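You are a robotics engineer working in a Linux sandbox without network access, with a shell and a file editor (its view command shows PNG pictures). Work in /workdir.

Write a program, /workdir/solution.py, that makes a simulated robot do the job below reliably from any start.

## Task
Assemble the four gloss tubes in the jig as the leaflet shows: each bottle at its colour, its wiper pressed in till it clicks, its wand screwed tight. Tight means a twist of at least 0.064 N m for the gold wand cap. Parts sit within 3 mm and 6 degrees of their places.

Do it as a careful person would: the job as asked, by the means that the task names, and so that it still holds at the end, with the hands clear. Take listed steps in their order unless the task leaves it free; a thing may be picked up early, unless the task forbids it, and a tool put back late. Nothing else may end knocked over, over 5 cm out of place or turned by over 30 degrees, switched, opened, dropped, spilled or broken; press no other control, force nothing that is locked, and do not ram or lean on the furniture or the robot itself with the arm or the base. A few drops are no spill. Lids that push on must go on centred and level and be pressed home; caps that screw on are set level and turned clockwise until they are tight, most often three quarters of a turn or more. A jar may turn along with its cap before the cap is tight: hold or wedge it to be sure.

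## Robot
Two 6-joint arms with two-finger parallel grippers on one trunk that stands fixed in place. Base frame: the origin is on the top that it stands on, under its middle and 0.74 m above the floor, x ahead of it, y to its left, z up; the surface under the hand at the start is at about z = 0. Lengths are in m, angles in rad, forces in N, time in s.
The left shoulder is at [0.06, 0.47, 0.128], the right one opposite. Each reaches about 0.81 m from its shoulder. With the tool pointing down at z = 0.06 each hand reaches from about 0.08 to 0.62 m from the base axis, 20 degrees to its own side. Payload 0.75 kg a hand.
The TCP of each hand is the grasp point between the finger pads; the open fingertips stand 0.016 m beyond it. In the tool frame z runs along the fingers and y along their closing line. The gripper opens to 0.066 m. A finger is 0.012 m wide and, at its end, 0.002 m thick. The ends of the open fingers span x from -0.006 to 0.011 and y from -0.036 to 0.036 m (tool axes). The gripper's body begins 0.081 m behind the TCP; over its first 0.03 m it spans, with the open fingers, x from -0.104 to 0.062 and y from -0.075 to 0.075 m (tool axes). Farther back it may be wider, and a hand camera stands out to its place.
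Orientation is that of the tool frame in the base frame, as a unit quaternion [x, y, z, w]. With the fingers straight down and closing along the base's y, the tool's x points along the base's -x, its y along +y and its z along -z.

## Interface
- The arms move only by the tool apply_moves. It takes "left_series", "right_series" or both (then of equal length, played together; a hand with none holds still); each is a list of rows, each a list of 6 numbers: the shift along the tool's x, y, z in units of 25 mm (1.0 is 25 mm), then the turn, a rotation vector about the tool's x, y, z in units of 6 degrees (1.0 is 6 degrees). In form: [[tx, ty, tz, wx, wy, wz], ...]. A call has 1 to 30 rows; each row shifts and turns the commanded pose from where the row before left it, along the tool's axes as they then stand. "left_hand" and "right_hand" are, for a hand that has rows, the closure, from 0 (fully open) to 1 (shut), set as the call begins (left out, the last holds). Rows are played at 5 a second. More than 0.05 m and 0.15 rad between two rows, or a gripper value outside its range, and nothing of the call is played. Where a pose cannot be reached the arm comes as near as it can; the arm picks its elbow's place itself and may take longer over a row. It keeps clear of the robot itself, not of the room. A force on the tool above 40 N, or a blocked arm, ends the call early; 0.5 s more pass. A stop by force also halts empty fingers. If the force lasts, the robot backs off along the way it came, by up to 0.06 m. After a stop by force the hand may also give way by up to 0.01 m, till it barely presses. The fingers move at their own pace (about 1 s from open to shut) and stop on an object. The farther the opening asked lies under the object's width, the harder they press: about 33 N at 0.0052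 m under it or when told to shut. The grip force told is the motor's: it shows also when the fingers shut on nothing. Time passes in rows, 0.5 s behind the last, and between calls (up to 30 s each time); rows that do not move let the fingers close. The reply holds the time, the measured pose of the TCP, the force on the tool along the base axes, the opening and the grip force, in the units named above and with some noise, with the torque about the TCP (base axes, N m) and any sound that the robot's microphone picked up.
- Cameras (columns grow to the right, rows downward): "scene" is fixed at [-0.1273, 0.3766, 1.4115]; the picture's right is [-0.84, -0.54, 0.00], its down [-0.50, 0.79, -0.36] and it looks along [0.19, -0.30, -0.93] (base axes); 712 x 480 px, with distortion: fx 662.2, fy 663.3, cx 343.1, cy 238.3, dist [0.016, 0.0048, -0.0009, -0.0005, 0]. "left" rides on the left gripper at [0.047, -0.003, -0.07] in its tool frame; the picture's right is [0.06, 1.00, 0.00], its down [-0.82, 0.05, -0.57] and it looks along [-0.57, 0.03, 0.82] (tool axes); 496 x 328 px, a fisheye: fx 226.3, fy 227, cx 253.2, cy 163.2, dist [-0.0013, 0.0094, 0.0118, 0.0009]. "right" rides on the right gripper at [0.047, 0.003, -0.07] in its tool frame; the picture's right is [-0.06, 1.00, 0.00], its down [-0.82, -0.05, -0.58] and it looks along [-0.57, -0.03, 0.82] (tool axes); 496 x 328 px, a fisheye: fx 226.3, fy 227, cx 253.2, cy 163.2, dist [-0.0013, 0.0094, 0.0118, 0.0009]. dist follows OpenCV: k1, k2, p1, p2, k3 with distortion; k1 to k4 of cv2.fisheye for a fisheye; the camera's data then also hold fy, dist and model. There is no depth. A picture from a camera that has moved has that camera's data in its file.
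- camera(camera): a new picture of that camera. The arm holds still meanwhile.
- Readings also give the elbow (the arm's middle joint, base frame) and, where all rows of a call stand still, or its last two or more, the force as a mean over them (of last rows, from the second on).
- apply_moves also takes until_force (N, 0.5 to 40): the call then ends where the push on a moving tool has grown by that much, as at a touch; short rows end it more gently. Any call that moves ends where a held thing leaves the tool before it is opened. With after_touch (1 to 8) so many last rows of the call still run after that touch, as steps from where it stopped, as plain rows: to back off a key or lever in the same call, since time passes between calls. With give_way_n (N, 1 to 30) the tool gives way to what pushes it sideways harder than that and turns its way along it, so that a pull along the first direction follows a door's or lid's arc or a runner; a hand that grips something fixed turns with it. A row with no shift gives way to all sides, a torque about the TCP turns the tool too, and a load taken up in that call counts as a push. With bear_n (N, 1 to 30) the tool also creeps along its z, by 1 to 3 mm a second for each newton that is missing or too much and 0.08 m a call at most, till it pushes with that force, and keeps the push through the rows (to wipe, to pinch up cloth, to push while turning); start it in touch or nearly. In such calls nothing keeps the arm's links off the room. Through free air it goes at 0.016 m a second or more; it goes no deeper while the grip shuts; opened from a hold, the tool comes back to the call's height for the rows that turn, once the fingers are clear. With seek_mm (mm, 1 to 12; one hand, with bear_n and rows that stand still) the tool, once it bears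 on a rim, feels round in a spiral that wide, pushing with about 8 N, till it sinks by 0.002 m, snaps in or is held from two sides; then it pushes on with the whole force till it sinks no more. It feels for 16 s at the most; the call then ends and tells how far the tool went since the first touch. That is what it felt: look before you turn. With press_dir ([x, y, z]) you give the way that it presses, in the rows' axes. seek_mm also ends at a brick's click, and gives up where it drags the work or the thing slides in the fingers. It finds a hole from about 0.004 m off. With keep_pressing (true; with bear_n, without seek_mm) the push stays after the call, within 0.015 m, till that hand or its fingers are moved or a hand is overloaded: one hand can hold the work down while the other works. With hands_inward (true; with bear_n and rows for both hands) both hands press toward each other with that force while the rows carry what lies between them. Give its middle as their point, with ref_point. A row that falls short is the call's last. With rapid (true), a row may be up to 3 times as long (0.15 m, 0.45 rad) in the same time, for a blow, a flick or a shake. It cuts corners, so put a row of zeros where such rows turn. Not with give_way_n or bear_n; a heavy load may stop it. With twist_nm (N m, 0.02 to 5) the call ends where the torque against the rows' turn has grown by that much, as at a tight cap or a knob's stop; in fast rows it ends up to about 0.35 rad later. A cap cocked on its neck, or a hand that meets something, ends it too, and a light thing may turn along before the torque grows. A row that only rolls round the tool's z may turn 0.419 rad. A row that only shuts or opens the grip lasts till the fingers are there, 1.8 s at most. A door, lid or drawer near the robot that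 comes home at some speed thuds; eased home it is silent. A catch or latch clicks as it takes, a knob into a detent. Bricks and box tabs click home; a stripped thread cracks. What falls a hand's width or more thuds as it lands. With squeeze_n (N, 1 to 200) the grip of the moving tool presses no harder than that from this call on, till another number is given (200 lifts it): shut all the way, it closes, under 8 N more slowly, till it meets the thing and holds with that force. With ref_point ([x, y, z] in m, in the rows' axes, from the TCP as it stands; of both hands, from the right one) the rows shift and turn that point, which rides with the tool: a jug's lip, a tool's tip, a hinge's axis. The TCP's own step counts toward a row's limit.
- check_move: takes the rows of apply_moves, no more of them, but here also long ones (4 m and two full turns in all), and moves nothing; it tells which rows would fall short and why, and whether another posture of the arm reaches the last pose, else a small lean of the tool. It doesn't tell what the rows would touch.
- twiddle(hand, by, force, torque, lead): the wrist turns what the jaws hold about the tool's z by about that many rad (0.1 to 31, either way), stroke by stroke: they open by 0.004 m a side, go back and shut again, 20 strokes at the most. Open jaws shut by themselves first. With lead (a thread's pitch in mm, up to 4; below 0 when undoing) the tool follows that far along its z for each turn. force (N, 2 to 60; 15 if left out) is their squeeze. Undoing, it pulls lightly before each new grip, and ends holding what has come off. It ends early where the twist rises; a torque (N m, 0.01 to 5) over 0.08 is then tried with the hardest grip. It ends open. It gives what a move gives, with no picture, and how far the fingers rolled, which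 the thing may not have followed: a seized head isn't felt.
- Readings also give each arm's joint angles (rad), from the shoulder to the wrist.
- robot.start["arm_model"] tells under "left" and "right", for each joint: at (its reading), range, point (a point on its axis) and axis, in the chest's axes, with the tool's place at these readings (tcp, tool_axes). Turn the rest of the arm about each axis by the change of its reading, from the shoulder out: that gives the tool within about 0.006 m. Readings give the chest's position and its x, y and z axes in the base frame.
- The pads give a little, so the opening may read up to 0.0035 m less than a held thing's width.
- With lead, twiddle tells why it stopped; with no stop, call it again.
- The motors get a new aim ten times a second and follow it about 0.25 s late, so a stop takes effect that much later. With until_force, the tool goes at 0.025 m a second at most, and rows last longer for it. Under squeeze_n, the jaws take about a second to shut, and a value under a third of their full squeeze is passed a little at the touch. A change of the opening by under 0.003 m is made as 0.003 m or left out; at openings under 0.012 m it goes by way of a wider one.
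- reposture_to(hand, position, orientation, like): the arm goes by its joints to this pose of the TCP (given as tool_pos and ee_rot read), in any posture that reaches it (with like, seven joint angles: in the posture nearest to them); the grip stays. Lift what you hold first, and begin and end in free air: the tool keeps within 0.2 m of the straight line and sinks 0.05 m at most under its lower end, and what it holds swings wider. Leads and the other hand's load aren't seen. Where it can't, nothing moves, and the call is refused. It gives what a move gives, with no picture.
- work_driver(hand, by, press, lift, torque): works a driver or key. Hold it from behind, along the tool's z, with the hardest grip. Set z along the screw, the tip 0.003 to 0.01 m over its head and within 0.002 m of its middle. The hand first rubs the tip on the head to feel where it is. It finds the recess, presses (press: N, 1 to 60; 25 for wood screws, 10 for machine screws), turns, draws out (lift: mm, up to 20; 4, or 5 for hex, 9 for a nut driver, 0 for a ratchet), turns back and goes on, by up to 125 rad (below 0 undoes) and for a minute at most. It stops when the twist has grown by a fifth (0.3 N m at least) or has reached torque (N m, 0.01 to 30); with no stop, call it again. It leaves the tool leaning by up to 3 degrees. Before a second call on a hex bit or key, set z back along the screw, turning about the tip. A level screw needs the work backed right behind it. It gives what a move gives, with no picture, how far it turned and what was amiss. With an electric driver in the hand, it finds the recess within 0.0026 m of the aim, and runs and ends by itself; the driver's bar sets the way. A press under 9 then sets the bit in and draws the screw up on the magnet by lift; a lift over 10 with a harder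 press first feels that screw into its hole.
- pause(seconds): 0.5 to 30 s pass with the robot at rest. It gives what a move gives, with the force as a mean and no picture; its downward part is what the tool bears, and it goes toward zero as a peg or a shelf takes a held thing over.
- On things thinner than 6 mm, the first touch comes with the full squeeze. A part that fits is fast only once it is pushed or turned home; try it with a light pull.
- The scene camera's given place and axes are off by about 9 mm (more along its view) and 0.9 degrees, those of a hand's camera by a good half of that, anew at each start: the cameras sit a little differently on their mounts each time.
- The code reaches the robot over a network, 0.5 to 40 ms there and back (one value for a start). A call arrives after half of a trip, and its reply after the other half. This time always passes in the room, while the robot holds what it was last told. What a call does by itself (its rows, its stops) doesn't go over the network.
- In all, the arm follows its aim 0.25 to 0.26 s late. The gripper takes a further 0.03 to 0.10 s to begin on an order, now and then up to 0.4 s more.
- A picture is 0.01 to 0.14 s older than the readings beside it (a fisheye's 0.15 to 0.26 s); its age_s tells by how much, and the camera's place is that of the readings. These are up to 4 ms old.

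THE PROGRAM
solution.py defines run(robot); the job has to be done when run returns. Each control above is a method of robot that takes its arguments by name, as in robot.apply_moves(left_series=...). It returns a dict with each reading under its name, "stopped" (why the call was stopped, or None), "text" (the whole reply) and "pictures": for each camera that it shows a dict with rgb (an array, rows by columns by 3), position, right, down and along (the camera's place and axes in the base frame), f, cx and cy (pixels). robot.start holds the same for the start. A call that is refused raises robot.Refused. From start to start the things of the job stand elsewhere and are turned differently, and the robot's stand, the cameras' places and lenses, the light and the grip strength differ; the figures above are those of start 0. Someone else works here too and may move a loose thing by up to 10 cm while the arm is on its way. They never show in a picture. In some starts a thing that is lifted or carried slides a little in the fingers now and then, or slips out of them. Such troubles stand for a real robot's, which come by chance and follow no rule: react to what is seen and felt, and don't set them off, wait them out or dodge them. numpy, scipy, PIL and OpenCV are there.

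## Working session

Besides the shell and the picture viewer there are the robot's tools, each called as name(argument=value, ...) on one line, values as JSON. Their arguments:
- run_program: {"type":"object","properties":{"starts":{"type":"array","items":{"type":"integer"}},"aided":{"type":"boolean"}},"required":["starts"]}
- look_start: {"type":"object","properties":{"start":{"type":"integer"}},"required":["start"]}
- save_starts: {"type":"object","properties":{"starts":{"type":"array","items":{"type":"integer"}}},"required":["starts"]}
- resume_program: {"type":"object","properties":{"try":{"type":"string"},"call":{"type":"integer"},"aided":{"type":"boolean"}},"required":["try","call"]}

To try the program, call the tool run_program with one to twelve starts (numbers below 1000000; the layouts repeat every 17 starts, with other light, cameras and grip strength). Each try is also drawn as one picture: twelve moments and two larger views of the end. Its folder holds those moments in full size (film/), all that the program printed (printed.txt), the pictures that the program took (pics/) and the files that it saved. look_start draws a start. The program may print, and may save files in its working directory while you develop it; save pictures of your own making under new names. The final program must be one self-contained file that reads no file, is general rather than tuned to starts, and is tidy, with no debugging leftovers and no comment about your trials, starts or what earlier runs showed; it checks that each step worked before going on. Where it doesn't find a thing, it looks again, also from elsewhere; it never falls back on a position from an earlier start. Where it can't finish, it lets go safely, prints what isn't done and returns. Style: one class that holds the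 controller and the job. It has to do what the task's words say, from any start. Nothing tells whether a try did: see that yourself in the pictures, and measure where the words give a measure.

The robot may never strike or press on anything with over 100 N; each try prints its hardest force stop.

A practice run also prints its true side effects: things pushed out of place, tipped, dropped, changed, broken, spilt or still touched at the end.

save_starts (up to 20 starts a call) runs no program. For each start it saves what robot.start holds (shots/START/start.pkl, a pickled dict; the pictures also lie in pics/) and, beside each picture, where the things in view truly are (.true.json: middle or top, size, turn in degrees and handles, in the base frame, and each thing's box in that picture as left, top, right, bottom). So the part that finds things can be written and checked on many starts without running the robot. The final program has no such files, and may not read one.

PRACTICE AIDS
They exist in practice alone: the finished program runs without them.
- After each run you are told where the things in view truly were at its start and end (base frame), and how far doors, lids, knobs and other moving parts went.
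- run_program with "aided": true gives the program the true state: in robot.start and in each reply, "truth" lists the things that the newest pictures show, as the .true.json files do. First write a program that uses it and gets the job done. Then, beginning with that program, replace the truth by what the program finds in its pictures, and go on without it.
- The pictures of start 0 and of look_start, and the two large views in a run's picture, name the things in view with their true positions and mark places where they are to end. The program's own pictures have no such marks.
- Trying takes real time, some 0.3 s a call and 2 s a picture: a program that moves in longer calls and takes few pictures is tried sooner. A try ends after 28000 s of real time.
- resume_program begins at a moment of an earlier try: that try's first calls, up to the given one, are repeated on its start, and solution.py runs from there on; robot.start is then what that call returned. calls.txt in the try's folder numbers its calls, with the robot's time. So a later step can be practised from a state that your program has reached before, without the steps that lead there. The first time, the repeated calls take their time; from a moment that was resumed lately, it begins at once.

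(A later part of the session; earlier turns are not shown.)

```bash
cd /workdir && cat src/50_motion.py
```

```text
# ---------------------------------------------------------------- the job

SURVEY = np.array([(0.36, 0.44), (0.22, 0.47), (0.14, 0.37), (0, 0.36), (0.1, 0.24), (0.3, 0.29), (0.41, 0.21), (0.22, 0.12)])
# The left hand's views of the jig: distance, then slant, bearing and heading in degrees. The right hand's mirror them.
JIG_VIEWS = ((0.27, 0, 0, 0), (0.2, 25, 0, 0), (0.2, 25, 180, 20), (0.23, 30, 90, -90), (0.21, 15, 180, -170),
             (0.24, 48, 60, -100), (0.24, 48, 125, -50))
LIFT = np.array([2.5, 8, 25, 55, 85]) * MM  # heights over a grasp on the way down to it
TIGHT_TWIST = 0.064  # N m


class Setback(Exception):
    """A step did not work; the job looks again and tries anew."""


class GlossTubeJob:
    def __init__(self, robot):
        self.robot = robot
        self.reading = robot.start
        self.random = np.random.default_rng(0)
        self.arms = {hand: self.new_arm(hand) for hand in SIDE}
        # The furniture and the loose parts; the pose of one that is not `seen` is out of date.
        self.things = [Record(kind=kind, pieces=SHAPES[kind], pose=None, seen=False, doubts=0)
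                       for kind in (*FURNITURE, *COLOURS, *["wiper", "wand"] * len(COLOURS))]
        self.jig = self.things[0]
        self.stages = dict.fromkeys(COLOURS, EMPTY)
        self.unseen = UNSEEN
        self.views = []
        self.hints = []  # kinds of things, with spots to look for them
        self.clicks = 0
        self.tries = 0  # how often the present step has failed

    # ------------------------------------------------------------ controller

    def new_arm(self, hand):
        """What is known of an arm: its calibration, its joints' friction, and the pose that it is aimed at."""
        aim, q = self.read_pose(hand), self.joints(hand)
        if aim[2, 2] < -np.cos(2 * DEG):  # an arm that is aimed straight down sags at its shoulder
            q[1] = np.pi - q[2] - q[4]
            aim = forward(hand, q)
        return Record(offset=np.zeros(6), mount=CAMERA_MOUNT[hand], balance=1, aim=aim, way=np.zeros(6), bias=np.zeros(6),
                      play=np.array([2.5, 9, 5, 2.5, 2.5, 3]) * 1e-3, held=None)

    def read_pose(self, hand):
        return pose(self.reading[hand + "_tool_pos"], Rotation.from_quat(self.reading[hand + "_ee_rot"]).as_matrix())

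    def joints(self, hand):
        return inverse(hand, self.read_pose(hand))

    def opening(self, hand):
        return self.reading[hand + "_grip_width"]

    def tool(self, hand):
        """Where the tool truly is."""
        return forward(hand, self.joints(hand) + self.arms[hand].offset)

    def posture(self, hand, T):
        """What the joints read when the tool truly is at T."""
        return inverse(hand, T) - self.arms[hand].offset

    def play(self, hand, aims, **options):
        """Sends aims as rows. Tells whether all of them were played."""
        arm = self.arms[hand]
        for first in range(0, len(aims), 30):
            chain = np.array([arm.aim, *aims[first:first + 30]])
            steps = inv(chain[:-1]) @ chain[1:]
            rows = np.c_[steps[:, :3, 3] / (25 * MM), rotvec(steps[:, :3, :3]) / (6 * DEG)]
            self.reading = self.robot.apply_moves(**{hand + "_series": rows.tolist()}, **options)
            self.clicks += len(re.findall("heard.*(snap|click)", self.reading["text"]))
            arm.aim = chain[-1]
            if self.reading["stopped"] or "out of reach" in self.reading["text"]:
                arm.aim, arm.way = self.read_pose(hand), np.zeros(6)
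                return False
        return True

    def drive(self, hand, commands, **options):
        """Takes the aim through joint commands, in rows as long as they may be."""
        aims, last = [], inverse(hand, self.arms[hand].aim)
        for command in commands:
            for count in itertools.count(1):
                chain = forward(hand, np.linspace(last, command, count + 1))
                steps = inv(chain[:-1]) @ chain[1:]
                if norm(steps[:, :3, 3], axis=1).max() < 0.045 and norm(rotvec(steps[:, :3, :3]), axis=1).max() < 0.147:
                    break
            aims.extend(chain[1:])
            last = command
        return self.play(hand, aims, **options)

    def lag(self, hand, q):
        """How far a command must lead each joint for the joint to reach q, going its present way."""
        arm = self.arms[hand]
        lead = arm.bias + arm.play * arm.way
        lead[1] += shoulder_load(hand, q) * (0.0014 * arm.way[1] - 0.0012) + 0.002
        return lead

    def follow(self, hand, postures, learn=True, **options):
        """Leads the joints through postures against their friction; free moves teach it more of that friction."""
        arm = self.arms[hand]
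        begin = last = self.joints(hand)
        commands = []
        for q in postures:
            moving = np.abs(q - last) > 0.0025
            arm.way = np.where(moving, np.sign(q - last), arm.way)
            last = np.where(moving, q, last)
            commands.append(q + self.lag(hand, q))
        done = self.drive(hand, commands, **options)
        if done and learn:
            miss = np.clip(postures[-1] - self.joints(hand), -0.01, 0.01) * (np.abs(postures[-1] - begin) > 0.005)
            arm.bias += 0.3 * miss
            arm.play = np.maximum(arm.play + 0.1 * miss * arm.way, 0.001)
        return done

    def glide(self, hand, T, step=15 * MM, **options):
        """Moves the tool straight to T."""
        postures = self.posture(hand, between(self.tool(hand), T, step))
        if joint_room(postures).min() < -0.13:
            raise Setback("a straight move is out of reach")
        return self.follow(hand, postures, **options)

    def miss(self, hand, T, point=PAD):
        """Shift of a point of the tool, and turn, that are still to go to T."""
        now = self.tool(hand)
        return np.r_[spot(T, point) - spot(now, point), rotvec(T[:3, :3] @ now[:3, :3].T)]

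    def settle(self, hand, T, point=PAD, slack=(0.7 * MM, 1.2 * MM), tries=4):
        """Brings a point of the tool to its place at T, moving as few joints as will do."""
        arm = self.arms[hand]
        slack = np.array([slack[0], slack[0], slack[1], DEG, DEG, DEG])
        for _ in range(tries):
            error = self.miss(hand, T, point) / slack
            if np.abs(error).max() < 1:
                return
            q, now = self.joints(hand), self.tool(hand)
            near = forward(hand, q + arm.offset + 1e-4 * np.eye(6))
            J = (np.c_[spot(near, point) - spot(now, point), rotvec(near[:, :3, :3] @ now[:3, :3].T)] / slack).T / 1e-4
            subsets = J * grid(*[(0, 1)] * 6)[1:, None, :]
            across = np.swapaxes(subsets, 1, 2)
            steps = (inv(across @ subsets + 400 * np.eye(6)) @ across) @ error
            doubt = np.where(np.sign(steps) == arm.way, 0.001, 0.002)
            step = steps[np.argmin(np.sum((steps @ J.T - error) ** 2, 1) + np.sum((subsets * doubt[:, None]) ** 2, (1, 2)))]
            turning = (step != 0) & (np.sign(step) != arm.way)
            arm.way = np.where(turning, np.sign(step), arm.way)
            self.drive(hand, [np.where(turning, q + self.lag(hand, q), inverse(hand, arm.aim)) + step])

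    def fingers(self, hand, opening, **options):
        """Opens or shuts the fingers on the spot."""
        self.play(hand, [self.arms[hand].aim], **{hand + "_hand": 1 - opening / FULL_OPENING}, **options)

    def roll(self, hand, angle, advance=0.0, **options):
        """Rolls the hand about the fingers' axis, clockwise as it sees it, while it advances along that axis."""
        shares = np.linspace(0, 1, int(abs(angle) / 0.4) + 2)[1:]
        return self.play(hand, self.arms[hand].aim @ pose(np.outer(shares * advance, UP), turn(Z, shares * angle)), **options)

    def rest(self):
        self.reading = self.robot.pause(seconds=0.5)

    # ------------------------------------------------------------ planning

    def known(self, *left_out):
        """The pieces and poses of the things whose places are known."""
        return [(thing.pieces, thing.pose) for thing in self.things
                if thing.pose is not None and (thing.seen or thing.kind in FURNITURE) and not any(thing is t for t in left_out)]

    def clearance(self, hand, q, opening, ignore=None, floor=0.0, underway=False):
        """How near the arm comes to anything, up to 40 mm, at each of the postures q.

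        When it is under way its load counts too, and the other arm where it stands instead of where it parks.
        """
        arm, other = self.arms[hand], OTHER[hand]
        balls = np.pad(np.vstack([finger_points(width) for width in np.atleast_1d(opening)]), ((0, 0), (0, 1)))
        if underway and arm.held:
            balls = np.vstack([balls_around(arm.held.pieces, arm.held.grip), balls])
        centres, radii = arm_balls(hand, q + arm.offset, balls)
        radii[len(balls):] += 5 * MM
        gaps = np.minimum(centres[..., 2] - radii - floor, 40 * MM)
        for pieces, T in self.known(ignore) + [([piece], np.eye(4)) for piece in FIXTURES + self.unseen]:
            ends = np.array([piece.middle + side * piece.half for piece in pieces for side in (-1, 1)])
            away = centres - spot(T, (ends.min(0) + ends.max(0)) / 2)
            near = np.einsum("...i,...i", away, away) < (norm(np.ptp(ends, axis=0)) / 2 + radii + gaps.min(1, keepdims=True)) ** 2
            if near.any():
                gaps[near] = np.minimum(gaps[near], distance(centres[near], pieces, T) - radii[np.nonzero(near)[1]])
        others, sizes = arm_balls(other, self.joints(other) if underway else PARKED[other], [[0, 0, -0.02, 0.04]])
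        apart = norm(centres[:, len(balls) - 1:, None] - others, axis=-1) - radii[len(balls) - 1:, None] - sizes - 25 * MM
        return np.min([gaps.min(1), apart.min((1, 2)), self_clearance(hand, q + arm.offset) + 20 * MM], 0)

    def route(self, hand, goal, opening):
        """Postures by which the arm gets to a goal posture, high over the mat and well clear of everything."""
        begin, held = self.joints(hand), self.arms[hand].held
        options = dict(opening=opening, floor=45 * MM, underway=True)
        ends = np.minimum(self.clearance(hand, np.array([begin, goal]), **options) - 2 * MM, 30 * MM)
        lift = np.array([0, -1, 0.3, 0, 0.3, 0])
        routes = [[begin, goal]]
        for amount in (0.1, 0.2, 0.35, 0.5):
            routes += [[begin, (begin + goal) / 2 + amount * lift, goal], [begin, begin + amount * lift, goal],
                       [begin, goal + amount * lift, goal], [begin, begin + amount * lift, goal + amount * lift, goal]]
        for spread in np.linspace(0, 0.5, 250):
            amounts, shares = self.random.uniform(0, 0.5, 2), self.random.uniform(0, 1, 6)
            halfway = begin + shares * (goal - begin) + self.random.normal(0, spread, 6) + amounts.mean() * lift
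            routes.append([begin, begin + amounts[0] * lift / 2, halfway, goal + amounts[1] * lift / 2, goal])
        for corners, yielding in zip(routes, np.linspace(0, 20 * MM, len(routes))):
            corners = [begin, *(np.clip(q, JOINT_LOW, JOINT_HIGH) for q in corners[1:-1]), goal]
            path = np.vstack([np.linspace(a, b, int(np.abs(b - a).max() / 0.04) + 2) for a, b in zip(corners, corners[1:])])
            if held and held.kind in COLOURS:  # an open bottle stays about upright
                upright = (forward(hand, path) @ held.grip)[:, 2, 2]
                if upright.min() < min(upright[0], upright[-1]) - 0.3:
                    continue
            gone = np.abs(path[:, None] - [begin, goal]).max(-1)
            needed = np.minimum((ends + 0.06 * np.maximum(gone - 0.03, 0)).min(1), 30 * MM - yielding)
            if np.all(self.clearance(hand, path, **options) >= needed):
                return corners[1:]
        raise Setback("no free way for the %s arm" % hand)

    def travel(self, hand, goal, opening=None):
        """Goes to a posture through free air, easing in; empty fingers may change their opening on the way."""
        options = {} if opening is None else {hand + "_hand": 1 - opening / FULL_OPENING}
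        corners = [self.joints(hand)] + self.route(hand, goal, max(self.opening(hand), opening or 0))
        left = np.abs(goal - corners[-2]).max()
        easing = [goal + (corners[-2] - goal) * rest / left for rest in (0.05, 0.012) if left > 1.3 * rest]
        if not self.follow(hand, corners[1:-1] + easing + [goal], **options):
            raise Setback("the %s arm was stopped on its way" % hand)

    def park(self, hand):
        if np.abs(PARKED[hand] - self.joints(hand)).max() > 0.1:
            self.travel(hand, PARKED[hand])

    def viewpoint(self, hand, target, distance, slant=0.0, bearing=0.0, heading=None):
        """A free posture from which the camera sees a point from about this distance, slant and bearing."""
        outward = np.arctan2(*(np.asarray(target) - SHOULDER[hand])[1::-1])
        headings = outward + np.arange(-120, 121, 30) * DEG if heading is None else heading + np.arange(-30, 31, 15) * DEG
        yaw, lean_x, lean_y, scale = grid(headings, *[np.arange(-45, 46, 15) * DEG] * 2, (1, 0.8, 1.25)).T
        lean = rot(np.c_[lean_x, lean_y, 0 * yaw]) @ rot(slant * np.array([-np.sin(bearing), np.cos(bearing), 0]))
        R = lean @ turn(Z, yaw) @ turn(Y, 12 * DEG) @ TOOL_DOWN  # puts the point above the fingers in the picture
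        eyes = target + lean[:, :, 2] * distance * scale[:, None]
        q = self.posture(hand, pose(eyes - R @ self.arms[hand].mount[:3, 3], R))
        cost = (4 * np.hypot(lean_x, lean_y) + 3 * np.abs(np.log(scale)) + 0.4 * np.abs(q - self.joints(hand)).max(1)
                + (0.3 if heading is None else 1.5) * np.abs(yaw - np.mean(headings)))
        order = [i for i in np.argsort(cost) if joint_room(q[i]) > 0][:200]
        if order:
            free = self.clearance(hand, q[order], FULL_OPENING, floor=60 * MM, underway=True) > 20 * MM
            if free.any():
                return q[order[np.argmax(free)]]
        return None

    def approaches(self, hand, tools, rises, opening, ignore=None, stay=0.1):
        """How awkward it is to come straight down to each of some tool poses; infinite where it can't be done."""
        q = self.posture(hand, raised(tools[:, None], rises))
        room, lean = joint_room(q).min(1), np.arccos(np.clip(-tools[:, 2, 2], -1, 1))
        cost = lean ** 2 + 3 * np.abs(tools[:, 2, 1]) + np.exp(-room / 0.12) + stay * np.abs(q[:, -1] - self.joints(hand)).max(1)
        able = (room > 0) & (lean < 75 * DEG) & (np.ptp(q, axis=1).max(1) < 1)
        cost[~able] = np.inf
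        if able.any():
            gaps = self.clearance(hand, q[able].reshape(-1, 6), opening, ignore).reshape(-1, len(rises))
            brush = np.maximum(0.5 - gaps.min(1) / MM, 0)  # where there is no other way, a finger may brush a neighbour
            cost[able] += np.where(brush < 4.5, 2 * brush + 5 * np.exp(-gaps[:, 1:].min(1) / (4 * MM)), np.inf)
            tips = place(tools, finger_corners(np.max(opening))[:, 0].reshape(-1, 3))
            low = np.isfinite(cost) & (tips[..., 2].min(1) < 10 * MM)
            if low.any():  # keep the fingertips off whatever else lies on the mat
                cost[low] += 2 * np.nan_to_num(plan_of(self.views, tips[low].astype("f4"), ["solid"])["solid"]).mean(1)
        return Record(cost=cost, tools=tools, tops=q[:, -1])

    def choices(self, hand, kind, T, rises, **options):
        """For each hold of a part at T, the approaches to it from all round its axis."""
        way = HANDLING[kind]
        return [self.approaches(hand, T @ yaws(way.step) @ hold.tool, rises, (hold.opening, hold.width), **options)
                for hold in way.holds]

    def best_grasp(self, hand, kind, takes, leaves):
        """The hold and the approach that suit both ends of a move best; after a failure, chance has a say."""
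        grasps = []
        for hold, take, leave in zip(HANDLING[kind].holds, takes, leaves):
            cost = take.cost + np.min(leave.cost + 0.1 * np.abs(take.tops[:, None] - leave.tops).max(-1), 1)
            cost += hold.cost + self.random.uniform(0, 0.4 * self.tries, len(cost))
            i = np.argmin(cost)
            grasps.append(Record(cost=cost[i], hand=hand, hold=hold, tool=take.tools[i], top=take.tops[i], leaves=leaves))
        return min(grasps, key=lambda grasp: grasp.cost)

    def free_spots(self, near):
        """Some spots of bare mat with room around them, the nearest to a point first."""
        spots = grid(np.arange(0.14, 0.43, 0.02), np.arange(-0.38, 0.39, 0.02), [0])
        disc = grid(*[np.arange(-0.048, 0.05, 0.008)] * 2, [0])
        clutter = plan_of(self.views, (spots[:, None] + disc[norm(disc, axis=1) < 0.05]).astype("f4"), ["solid"])["solid"]
        room = np.min([distance(spots, pieces, T) for pieces, T in self.known()], 0)
        room = np.minimum(room, distance(spots, FIXTURES, np.eye(4)) - 0.06)
        cost = norm(spots - near, axis=1) - 2 * np.minimum(room, 0.1) + 4 * np.nan_to_num(clutter, nan=1).mean(1)
        chosen = []
        for i in np.argsort(cost):
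            if room[i] > 0.055 and all(norm(spots[i] - other) > 0.08 for other in chosen):
                chosen.append(spots[i])
        return chosen[:8]

    def resting_places(self, kind, near):
        """Poses in which a part can be set down on the mat, to be taken again."""
        stances = resting(kind)
        stances = [*stances[0][::15], *(stances[1][::6] if kind == "wiper" else [])]
        return [pose(free) @ stance for free in self.free_spots(near) for stance in stances]
```

```bash
cd /workdir && cat src/60_seeing.py
```

```text
    # ------------------------------------------------------------ seeing

    def look(self, hand):
        """Takes a picture with a hand's camera, once the hand has come to rest."""
        self.rest()
        view = Record(hand=hand, joints=self.joints(hand), opening=self.opening(hand),
                      lens=self.robot.camera(camera=hand)["pictures"][hand])
        self.develop(view)
        return view

    def develop(self, view):
        arm = self.arms[view.hand]
        view.tool = forward(view.hand, view.joints + arm.offset)
        vars(view).update(picture_of(view.lens, arm.balance), pose=view.tool @ arm.mount)
        view.clear = clear_pixels(view, arm.mount, view.opening)

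    def tour(self, hand, stations):
        """Takes pictures from those viewpoints that the hand can get to."""
        self.park(OTHER[hand])
        views = []
        for station in stations:
            goal = self.viewpoint(hand, *station)
            if goal is not None:
                with contextlib.suppress(Setback):
                    self.travel(hand, goal, None if self.arms[hand].held else FULL_OPENING)
                    views.append(self.look(hand))
        return views

    def survey(self, hand, scatter=0.0):
        """Pictures of a hand's half of the mat."""
        targets = SURVEY * [1, SIDE[hand]] + self.random.uniform(-scatter, scatter, SURVEY.shape)
        return self.tour(hand, [(np.r_[target, 0], 0.29) for target in targets])

    def calibrate(self, scatter):
        """Surveys the mat, and finds from the fingers and the jig where the hands and their cameras truly are."""
        views, mounts = [], {}
        for hand, arm in self.arms.items():
            own = self.survey(hand, scatter)
            if len(own) < 4:
                raise Setback("the %s hand can't get to its viewpoints" % hand)
            mounts[hand] = fit_mount(hand, own)
            arm.mount, arm.balance = mounts[hand].pose, MAT_COLOUR / mat_colour([view.lens for view in own])
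            for view in own:
                self.develop(view)
            views += own
        sightings = list(filter(None, (sight_jig(view, [0.27, 0], (0.22, 0.25)) for view in views)))
        if not sightings:
            raise Setback("the jig is not in sight")
        jig = levelled(max(sightings, key=lambda seen: seen.worth).pose)
        for hand in reversed(SIDE):
            side = SIDE[hand]
            own = self.tour(hand, [(spot(jig, [0, 0.03 * side, 0.034]), reach, slant * DEG, side * bearing * DEG, side * heading * DEG)
                                   for reach, slant, bearing, heading in JIG_VIEWS])
            sightings += filter(None, (sight_jig(view, jig[:3, 3], (0.14, 0.14)) for view in own))
            views += own
        arms, jig, agreeing = adjust(sightings, mounts)
        if min(agreeing.values()) < 4 or sum(agreeing.values()) < 0.7 * len(sightings):
            raise Setback("the pictures of the jig don't agree")
        for hand, arm in self.arms.items():
            arm.offset, arm.mount = arms[hand]
        for view in views:
            self.develop(view)
        self.views, self.jig.pose, self.jig.seen = views, jig, True

    def search(self, views, thing, area):
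        """Places where something like a thing shows within an area, the most convincing first."""
        large, places = thing.kind in FURNITURE, []
        furniture = [other for other in self.things if other.seen and other.kind in FURNITURE]
        others = [(other.pieces, other.pose) for other in furniture]
        levels = [(0, area)]
        for other in [] if large else furniture:
            half = np.abs(other.pose[:2, :2]) @ other.pieces[0].half[:2] + 10 * MM
            corners = np.clip(other.pose[:2, 3] + [-half, half], *area)
            levels += [(level * MM, corners) for level in LEVELS.get(other.kind, ()) if np.ptp(corners, axis=0).min() > 0]
        cell = (6 if large else 2 if thing.kind == "wiper" else 2.5) * MM
        spread = np.array([10, 10, 1, 0.5, 0.5, 5] if large else [4, 4, 2, 5, 5, 10]) * MM_DEG
        for (level, corners), stances in itertools.product(levels, resting(thing.kind)):
            stances = raised(stances, level)
            if min(spot(stances[0], piece.middle)[2] for piece in thing.pieces) < 0:
                continue
            count = 4 if level or thing.kind in COLOURS else 10
            for score, T in sweep(views, TEMPLATES[thing.kind], stances, corners.mean(0), np.ptp(corners, axis=0) / 2, cell, count):
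                centre, best = middle(thing.kind, T), best_views(views, thing.pieces, T, others)
                if best and rests_on(centre, level, others):
                    found = best_fit(best, thing.pieces, look_alikes(thing.kind, T), spread, thing.pieces[0].middle,
                                     reaches=(10, 7, 5, 3, 2) if large else (4, 3, 2), others=others, sway=1)
                    places.append(Record(pose=supported(thing.kind, found.pose, T), worth=found.share ** 2 * np.sqrt(score)))
        return sorted(places, key=lambda found: -found.worth)

    def missing(self, kind):
        return [thing for thing in self.things if thing.kind == kind and not thing.seen]

    def take_stock(self, views, area=AREA):
        """Searches an area for all things whose places aren't known. Gives the spots that would bear a closer look."""
        doubtful = []
        for kind in filter(self.missing, SHAPES):
            least, spots = {"wiper": 0.17, "wand": 0.14}.get(kind, 0.055) * 0.85 ** self.tries, []
            for found in self.search(views, self.missing(kind)[0], area):
                centre = middle(kind, found.pose)
                if (not self.missing(kind) or found.worth < 0.03
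                        or any(distance(centre, other.pieces, other.pose) < 3 * MM for other in self.things if other.seen)):
                    continue
                if found.worth > least:
                    thing = min(self.missing(kind), key=lambda thing: 1 if thing.pose is None else norm(thing.pose[:3, 3] - centre))
                    thing.pose, thing.seen = found.pose, True
                elif kind not in FURNITURE and all(norm(centre - other) > 0.08 for other in spots):
                    spots.append(centre)
            doubtful += [(kind, centre) for centre in spots[:3]]
        return doubtful

    def look_everywhere(self):
        self.views = [view for hand in SIDE for view in self.survey(hand, 0.03)]
        self.hints += self.take_stock(self.views)

    def follow_hints(self):
        """Takes a closer look at the spots where something has gone missing or was seen in doubt."""
        while self.hints:
            kind, centre = self.hints.pop(0)
            if self.missing(kind):
                hand = min(SIDE, key=lambda hand: norm(centre - SHOULDER[hand]) + 0.3 * bool(self.arms[hand].held))
                bearings = (np.array([0, 120, 240]) + self.random.uniform(0, 120)) * DEG
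                views = self.tour(hand, [(centre * [1, 1, 0] + 0.03 * turn(Z, way)[:, 0], 0.22, 14 * DEG, way) for way in bearings])
                self.views = self.views[-33:] + views
                self.take_stock(views, centre[:2] + np.array([[-0.15], [0.15]]))

    def lose(self, thing):
        thing.seen = False
        thing.doubts += 1
        self.hints.append((thing.kind, middle(thing.kind, thing.pose)))
        raise Setback("the %s is not where it was" % NAMES[thing.kind])

    def in_view(self, view, *left_out):
        """What may hide a thing in a view."""
        held = self.arms[view.hand].held
        return self.known(*left_out) + ([(held.pieces, view.tool @ held.grip)] if held else [])

    def see_again(self, view, thing, shifts=(-5 * MM, 0, 5 * MM)):
        """Measures a thing's place anew in a close view. Tells whether it is there."""
        lying = abs(thing.pose[2, 2]) < 0.7
        spread = np.array([4, 4, 1.2, 2.5, 2.5, 6] if lying else [4, 4, 0.7, 0.5, 0.5, 6]) * MM_DEG
        starts = [shift @ T for T in look_alikes(thing.kind, thing.pose) for shift in pose(grid(shifts, shifts, [0]))]
        found = best_fit([view], thing.pieces, starts, spread, thing.pieces[0].middle,
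                         reaches=(8, 5, 3, 2, 2), others=self.in_view(view, thing))
        there = found.share > (0.33 if thing.kind in COLOURS else 0.42) * 0.85 ** thing.doubts
        if there:
            thing.pose = found.pose
        return there

    def see_surroundings(self, view, thing):
        """Measures anew the things around a part that is to be taken, so that the fingers can keep clear of them."""
        centre = middle(thing.kind, thing.pose)
        for other in self.things:
            if other.seen and other is not thing and distance(centre, other.pieces, other.pose) < 50 * MM:
                if other.kind in FURNITURE:
                    found = fit([view], other.pieces, other.pose, np.array([4, 4, 0.3, 0.1, 0.1, 1]) * MM_DEG,
                                pose(centre), (8, 5, 3, 2), self.in_view(view, other))
                    other.pose = found.pose if found.share > 0.4 else other.pose
                else:
                    self.see_again(view, other, (0,))

    def see_in_hand(self, view):
        """Measures how a part sits between the fingers, where it may have slid or swung."""
        held = self.arms[view.hand].held
        self.feel_held(view.hand)
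        frame, spread = view.tool @ pose(held.hold.point), np.array([2, 0.7, 2, 1, 2, 1.5]) * MM_DEG

        def fitted(x, z, swing):
            T = nudged(view.tool @ held.grip, frame, np.array([x, 0, z, 0, swing, 0]) * MM_DEG)
            return fit([view], held.pieces, T, spread, frame, (7, 5, 3, 2, 2))

        found = fitted(0, 0, 0)
        if found.share < 0.47 and held.kind != "wiper":  # a wiper in the hand's shadow is too dim for a wider search
            other = max(itertools.starmap(fitted, grid((0, -5, 5), (0, -5, 5), (0, -10, 10, -22, 22))), key=lambda other: other.share)
            found = other if other.share > max(found.share + 0.2, 0.55) else found
        if found.share > 0.25:
            held.grip = inv(view.tool) @ found.pose

    def see_tube(self, view, colour):
        """Measures the jig and one of its tubes in a close view. Gives the pose of that tube's foot."""
        starts = pose(grid((0, -7 * MM, 7 * MM), (0, -7 * MM, 7 * MM), [0])) @ levelled(self.jig.pose)
        found = best_fit([view], self.jig.pieces, starts, np.array([6, 6, 1.5, 0.5, 0.5, 2]) * MM_DEG, POCKETS[colour] + 24 * MM * UP,
                         reaches=(10, 7, 5, 3, 2, 2), others=self.in_view(view, self.jig))
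        if found.share < 0.42 * 0.8 ** self.tries:
            self.lose(self.jig)
        self.jig.pose = found.pose
        foot, pieces = self.foot(colour), assembled(parts_of(colour, self.stages[colour]))
        if pieces:
            found = fit([view], pieces, foot, np.array([0.5, 0.5, 0.2, 0.4, 0.4, 1]) * MM_DEG, None, (3, 2, 2), self.in_view(view))
            foot = found.pose
        return foot

    def seated(self, view, colour, foot, stage):
        """Whether the part that a tube gets at a stage shows in its place."""
        kind, height = parts_of(colour, stage)[-1]
        T, others = raised(foot, height), self.in_view(view)
        if kind == "wiper":  # its white flange covers the coloured rim of the neck
            ring = place(T, 6.9 * MM * turn(Z, np.arange(24) * 15 * DEG)[:, :, 0] + WIPER_TOP * UP)
            return np.median(sample(view.cues[CUES.index(colour)], project(view, ring))) < 0.3
        return fit([view], SHAPES[kind], T, np.array([1, 1, 1.5, 1.5, 1.5, 2]) * MM_DEG, None, (5, 3, 2), others).share > 0.3

    def feel_held(self, hand):
        """Makes sure that the fingers still hold their part."""
        arm = self.arms[hand]
        if self.opening(hand) < 0.4 * arm.held.hold.width:
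            part, arm.held = arm.held, None
            part.pose = self.tool(hand) @ part.grip
            self.things.append(part)
            self.lose(part)
```

```bash
cd /workdir && cat src/70_job.py
```

```text
    # ------------------------------------------------------------ handling

    def foot(self, colour):
        return self.jig.pose @ pose(POCKETS[colour])

    def set_stage(self, colour, stage):
        self.stages[colour] = stage
        self.jig.pieces = SHAPES["jig"] + [piece for colour, stage in self.stages.items()
                                           for piece in moved(assembled(parts_of(colour, stage)), POCKETS[colour])]

    def go_over(self, hand, T, rise, point=PAD, **options):
        """Brings the tool exactly over T; straight, unless it has far to turn."""
        T = raised(T, rise)
        if np.abs(self.posture(hand, T) - self.joints(hand)).max() > 0.5:
            self.travel(hand, self.posture(hand, raised(T, max(self.tool(hand)[2, 3] - T[2, 3], 0))))
        if not self.glide(hand, T):
            raise Setback("the %s arm was stopped" % hand)
        self.settle(hand, T, point, **options)

    def rise(self, hand, height):
        """Lifts the tool straight up, as far as the arm reaches."""
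        postures = self.posture(hand, raised(self.tool(hand), np.linspace(0, height, int(height / (20 * MM)) + 2)))
        limit = min(joint_room(postures[0]), 0) - 0.08
        return self.follow(hand, [postures[0], *itertools.takewhile(lambda q: joint_room(q) > limit, postures[1:])][1:] or postures[:1],
                           learn=False)

    def take(self, part, grasp):
        """Picks a part up, looking at it twice on the way down."""
        hand, way = grasp.hand, HANDLING[part.kind]
        self.park(OTHER[hand])
        self.travel(hand, grasp.top, grasp.hold.opening)
        view = self.look(hand)
        if not self.see_again(view, part):
            self.lose(part)
        self.see_surroundings(view, part)
        takes = self.choices(hand, part.kind, part.pose, LIFT, ignore=part, stay=2)
        grasp = self.best_grasp(hand, part.kind, takes, grasp.leaves)
        if np.isinf(grasp.cost):
            raise Setback("there is no room to take the %s" % NAMES[part.kind])
        if abs(grasp.hold.opening - self.opening(hand)) > 3 * MM:
            self.fingers(hand, grasp.hold.opening)
        relative = inv(part.pose) @ grasp.tool
        self.go_over(hand, grasp.tool, way.clear + 3 * MM, slack=(1.5 * MM, 2 * MM))
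        if not self.see_again(self.look(hand), part, (-2.5 * MM, 0, 2.5 * MM)):
            self.lose(part)
        tool = part.pose @ relative
        self.go_over(hand, tool, way.clear)
        if not self.glide(hand, tool, learn=False) or self.miss(hand, tool)[2] < -5 * MM:
            raise Setback("the fingers met something beside the %s" % NAMES[part.kind])
        self.settle(hand, tool, slack=(MM, 1.2 * MM), tries=2)
        self.fingers(hand, 0, squeeze_n=way.squeeze)
        if not -5.5 * MM < self.opening(hand) - grasp.hold.width < 1.5 * MM:
            self.fingers(hand, grasp.hold.opening)
            self.lose(part)
        self.things = [thing for thing in self.things if thing is not part]
        self.arms[hand].held, part.hold, part.grip, part.doubts = part, grasp.hold, inv(grasp.hold.tool), 0
        self.rise(hand, LIFT[-1])
        self.feel_held(hand)

    def best_release(self, hand, places, rises, stay=0.1):
        """The best tool pose for leaving the held part in one of some poses, or None."""
        held = self.arms[hand].held
        tools = np.concatenate([T @ yaws(HANDLING[held.kind].step) @ inv(held.grip) for T in places])
        ways = self.approaches(hand, tools, rises, (held.hold.opening, held.hold.width), stay=stay)
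        return tools[np.argmin(ways.cost)] if np.isfinite(ways.cost.min()) else None

    def let_go(self, hand, rise):
        arm = self.arms[hand]
        self.feel_held(hand)
        self.fingers(hand, arm.held.hold.opening)
        part, arm.held = arm.held, None
        self.rise(hand, rise)
        return part

    def put_down(self, hand, places=None):
        """Sets the held part on the bare mat."""
        held = self.arms[hand].held
        places = places or self.resting_places(held.kind, self.tool(hand)[:3, 3] * [1, 1, 0])
        tool = self.best_release(hand, places, LIFT) if places else None
        if tool is None:
            raise Setback("there is no place to set the %s down" % NAMES[held.kind])
        self.park(OTHER[hand])
        self.travel(hand, self.posture(hand, raised(tool, LIFT[-1])))
        T = tool @ held.grip
        self.see_in_hand(self.look(hand))
        tool = T @ inv(held.grip)
        self.go_over(hand, tool, 10 * MM)
        self.glide(hand, raised(tool, -1.5 * MM), step=4 * MM, learn=False)
        self.let_go(hand, LIFT[-1])
        held.pose, held.doubts = T, 0
        self.things.append(held)

    def fetch(self, kind, seat, rises):
        """Gets a part of a kind into a hand so that it can go to its seat, by way of the mat if it must."""
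        if not any(thing.kind == kind and thing.seen for thing in self.things):
            self.look_everywhere()
            self.follow_hints()
        parts = [thing for thing in self.things if thing.kind == kind and thing.seen]
        if not parts:
            raise Setback("no %s is in sight" % NAMES[kind])
        leaves = {hand: self.choices(hand, kind, seat, rises) for hand in SIDE}
        takes = [(part, hand, self.choices(hand, kind, part.pose, LIFT, ignore=part)) for part in parts for hand in SIDE]
        part, grasp = min(((part, self.best_grasp(hand, kind, take, leaves[hand])) for part, hand, take in takes),
                          key=lambda pair: pair[1].cost + pair[0].doubts)
        cost, relay = grasp.cost, None
        for T in self.resting_places(kind, (middle(kind, part.pose) + seat[:3, 3]) * [0.5, 0.5, 0]) if cost > 7 else []:
            halfway = {hand: self.choices(hand, kind, T, LIFT) for hand in SIDE}
            onward = min(self.best_grasp(hand, kind, halfway[hand], leaves[hand]).cost for hand in SIDE)
            for other, hand, take in takes if onward < 5 else []:
                first = self.best_grasp(hand, kind, take, halfway[hand])
                if first.cost + onward < cost + (0 if relay is not None else 3):
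                    cost, part, grasp, relay = first.cost + onward, other, first, T
            if relay is not None and cost < 8:
                break
        if np.isinf(cost):
            for part in parts:
                part.seen = False
            raise Setback("no %s can be taken where it lies" % NAMES[kind])
        self.take(part, grasp)
        if relay is not None:
            self.put_down(grasp.hand, [relay])

    def lower(self, hand, tool, way):
        """Feels the held part down to its seat; where it lands on the rim, it tries a little to each side."""
        tip = spot(self.arms[hand].held.grip, way.foot * UP)
        ahead = unit(tool[:3, 0] * [1, 1, 0])
        for shift in [0 * UP, *(2.5 * MM * turn(Z, np.array([0, 180, 60, 240, 120, 300]) * DEG) @ ahead)]:
            T = pose(shift) @ tool
            self.go_over(hand, T, way.entry + 4 * MM, tip)
            for rise in way.way_in:
                moving = self.glide(hand, raised(T, rise), step=6 * MM, learn=False)
                self.feel_held(hand)
                height = -self.miss(hand, T, tip)[2]
                if not moving or height > rise + 3.5 * MM:
                    break
            if height < way.home:
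                return True
            self.rise(hand, way.entry + 5 * MM - height)
        return False

    def insert(self, colour):
        """Takes a tube to its next stage by putting in its bottle, its wiper or its wand."""
        stage = self.stages[colour] + 1
        kind, height = parts_of(colour, stage)[-1]
        way, seat = HANDLING[kind], raised(self.foot(colour), height)
        rises = np.linspace(way.way_in[-1] + 7 * MM, way.entry + 45 * MM, 5)
        for hand, arm in self.arms.items():
            if arm.held and (arm.held.kind != kind or arm.held.doubts or self.best_release(hand, [seat], rises) is None):
                self.put_down(hand)
        hand = next((hand for hand, arm in self.arms.items() if arm.held), None)
        if hand is None:
            self.fetch(kind, seat, rises)
            return
        held = self.arms[hand].held
        self.park(OTHER[hand])
        self.travel(hand, self.posture(hand, raised(self.best_release(hand, [seat], rises), rises[-1])))
        for looks in range(4):
            view = self.look(hand)
            self.see_in_hand(view)
            seat = self.see_tube(view, colour) @ pose(height * UP)
            tool = self.best_release(hand, [seat], rises, stay=3)
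            if tool is None:
                held.doubts += 1
                raise Setback("the %s has slid in the fingers" % NAMES[kind])
            tip = spot(held.grip, way.foot * UP)
            if looks and norm(self.miss(hand, tool, tip)[:2]) < 3 * MM:
                break
            self.go_over(hand, tool, way.entry + 10 * MM, tip, slack=(1.5 * MM, 2 * MM))
        clicks = self.clicks
        if not self.lower(hand, tool, way):
            held.doubts += 1
            raise Setback("the %s doesn't go in" % NAMES[kind])
        self.let_go(hand, way.clear + 20 * MM)
        self.set_stage(colour, WIPER_HOME if kind == "wiper" and self.clicks > clicks else stage)
        self.check_tube(self.look(hand), colour)

    def check_tube(self, view, colour):
        """Makes sure that a tube's last part is in its place. Gives the pose of the tube's foot."""
        foot, stage = self.see_tube(view, colour), self.stages[colour]
        if not self.seated(view, colour, foot, stage):
            kind = parts_of(colour, stage)[-1][0]
            self.set_stage(colour, {"wiper": BOTTLE_IN, "wand": WIPER_HOME}.get(kind, EMPTY))
            self.things.append(Record(kind=kind, pieces=SHAPES[kind], pose=foot, seen=False, doubts=0))
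            self.lose(self.things[-1])
        return foot

    def come_down_on(self, colour, height, point, opening):
        """Brings the better placed hand straight over a tube. Gives it, and its pose with a point of it at that height."""
        def options(foot):
            return foot @ pose(height * UP) @ yaws(15) @ pose(R=TOOL_DOWN) @ pose(-point)

        rises = np.array([4, 10, 40]) * MM
        hand, ways = min(((hand, self.approaches(hand, options(self.foot(colour)), rises, opening)) for hand in SIDE),
                         key=lambda pair: pair[1].cost.min())
        if np.isinf(ways.cost.min()):
            raise Setback("no hand gets straight over the %s tube" % colour)
        i = np.argmin(ways.cost + self.random.uniform(0, self.tries, len(ways.cost)))
        self.park(OTHER[hand])
        self.travel(hand, ways.tops[i], 40 * MM)
        self.go_over(hand, options(self.check_tube(self.look(hand), colour))[i], 20 * MM, point, slack=(1.5 * MM, 2 * MM))
        return hand, options(self.see_tube(self.look(hand), colour))[i]

    def press(self, colour):
        """Pushes a wiper's flange down with both fingertips until it clicks."""
        hand, tool = self.come_down_on(colour, parts_of(colour, WIPER_IN)[-1][1] + WIPER_TOP, PAD, 10 * MM)
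        self.fingers(hand, 9.5 * MM)
        self.go_over(hand, tool, 5 * MM)
        clicks = self.clicks
        for depth in np.array([0, 6, 11, 15, 19, 23, 27, 31]) * MM:
            if not self.glide(hand, raised(tool, -depth), step=1, learn=False) or self.clicks > clicks:
                break
        self.rise(hand, 40 * MM)
        if self.clicks == clicks:
            raise Setback("the %s tube's wiper didn't click" % colour)
        self.set_stage(colour, WIPER_HOME)

    def twist(self, hand):
        """The torque that resists a clockwise turn of the hand."""
        return self.reading[hand + "_moment"][2]

    def screw(self, colour):
        """Turns a wand's cap clockwise, stroke by stroke, until the twist shows that it is tight."""
        opening = 37 * MM
        hand, tool = self.come_down_on(colour, parts_of(colour, WAND_IN)[-1][1] + CAP_TOP - MM, np.zeros(3), opening)
        side = -SIDE[hand]  # the sign with which the last joint turns clockwise
        rolls = np.arange(-2.8, 2.81, 0.1) - side * self.posture(hand, tool)[5]
        free = self.clearance(hand, self.posture(hand, tool @ pose(R=turn(Z, rolls))), opening) > MM
        first, last = rolls[~free & (rolls < 0)].max(initial=rolls[0] - 0.1) + 0.1, rolls[~free & (rolls > 0)].min(initial=rolls[-1] + 0.1) - 0.1
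        self.go_over(hand, tool, 0, np.zeros(3))
        start, turned, tight, friction = side * self.joints(hand)[5], 0.0, False, []

        def angle():
            return side * self.joints(hand)[5] - start

        while not tight and turned < 7 * np.pi and last - first > 0.8:
            self.fingers(hand, opening)
            self.roll(hand, first - angle())
            for _ in range(2):
                self.roll(hand, 0.05)
                friction.append(self.twist(hand))
            self.settle(hand, tool @ pose(min(turned / (2 * np.pi), 2) * PITCH * UP, turn(Z, angle())), np.zeros(3), (MM, 1.5 * MM), 3)
            self.fingers(hand, 0, squeeze_n=22 + 4 * self.tries)  # the fingers slip before the thread can strip
            twists = np.zeros(5)
            while not tight and angle() < last - 0.1 and 17 * MM < self.opening(hand) < 24 * MM:
                step = 0.1 if twists[-2:].max() > TIGHT_TWIST else min(last - angle(), 0.33)
                self.roll(hand, step, step * PITCH / (2 * np.pi))
                turned += step
                twists = np.r_[twists[1:], self.twist(hand) - np.mean(friction)]
                tight = twists.min() > TIGHT_TWIST and twists.mean() > 1.6 * TIGHT_TWIST
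            if not 17 * MM < self.opening(hand) < 24 * MM:
                break
        self.fingers(hand, opening)
        self.rise(hand, 45 * MM)
        if not tight:
            raise Setback("the %s tube's cap didn't come tight" % colour)
        self.set_stage(colour, TIGHT)
        view = self.look(hand)
        if not self.seated(view, colour, self.see_tube(view, colour), TIGHT):
            self.set_stage(colour, WAND_IN)
            raise Setback("the %s tube's cap isn't down" % colour)

    # ------------------------------------------------------------ the whole job

    def prepare(self):
        """Calibrates, and finds the furniture and the parts."""
        for hand in sorted(SIDE, key=lambda hand: -abs(self.tool(hand)[1, 3])):
            self.park(hand)
        self.calibrate(0.03 * bool(self.tries))
        self.hints = self.take_stock(self.views)
        if not all(thing.seen for thing in self.things if thing.kind in FURNITURE):
            self.look_everywhere()
        self.unseen = []

    def advance(self, colour):
        """Works on a tube until it is at its next stage."""
        stage = self.stages[colour]
        self.follow_hints()
        if not self.jig.seen:
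            self.look_everywhere()
        if not self.jig.seen:
            raise Setback("the jig is not in sight")
        if stage in (WIPER_IN, WAND_IN):
            self.empty_hands()
            (self.press if stage == WIPER_IN else self.screw)(colour)
        for _ in range(5):
            if self.stages[colour] == stage:
                self.insert(colour)

    def empty_hands(self):
        for hand, arm in self.arms.items():
            if arm.held:
                self.put_down(hand)

    def recover(self):
        """After a setback: notes what has slipped from the fingers, and lifts the hands away from the work."""
        for hand, arm in self.arms.items():
            if arm.held:
                with contextlib.suppress(Setback):
                    self.feel_held(hand)
            lowest = min(spot(self.tool(hand), PAD)[2], spot(self.tool(hand) @ arm.held.grip, HANDLING[arm.held.kind].foot * UP)[2] if arm.held else 1)
            if lowest < 0.12:
                self.rise(hand, 0.125 - lowest)

    def attempt(self, step, *arguments):
        """Runs a step, and tells whether it went without a setback."""
        try:
            step(*arguments)
            return True
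        except (Setback, self.robot.Refused) as setback:
            print("Setback:", setback)
        with contextlib.suppress(Setback, self.robot.Refused):
            self.recover()
        return False

    def run(self):
        for self.tries in range(3):
            if self.attempt(self.prepare):
                break
        failures = collections.Counter()
        while not self.unseen:
            pending = [(stage, failures[colour, stage] // 3, order, colour) for order, (colour, stage) in enumerate(self.stages.items())
                       if stage < TIGHT and failures[colour, stage] < 7]
            if not pending:
                break
            stage, *_, colour = min(pending)
            self.tries = failures[colour, stage]
            self.attempt(self.advance, colour)
            failures[colour, stage] += self.stages[colour] <= stage
        self.attempt(self.empty_hands)
        for hand in SIDE:
            self.attempt(self.park, hand)
        for colour, stage in self.stages.items():
            print("The %s tube is %s." % (colour, "finished" if stage == TIGHT else "not finished: " + TO_DO[stage]))


def run(robot):
    GlossTubeJob(robot).run()
```

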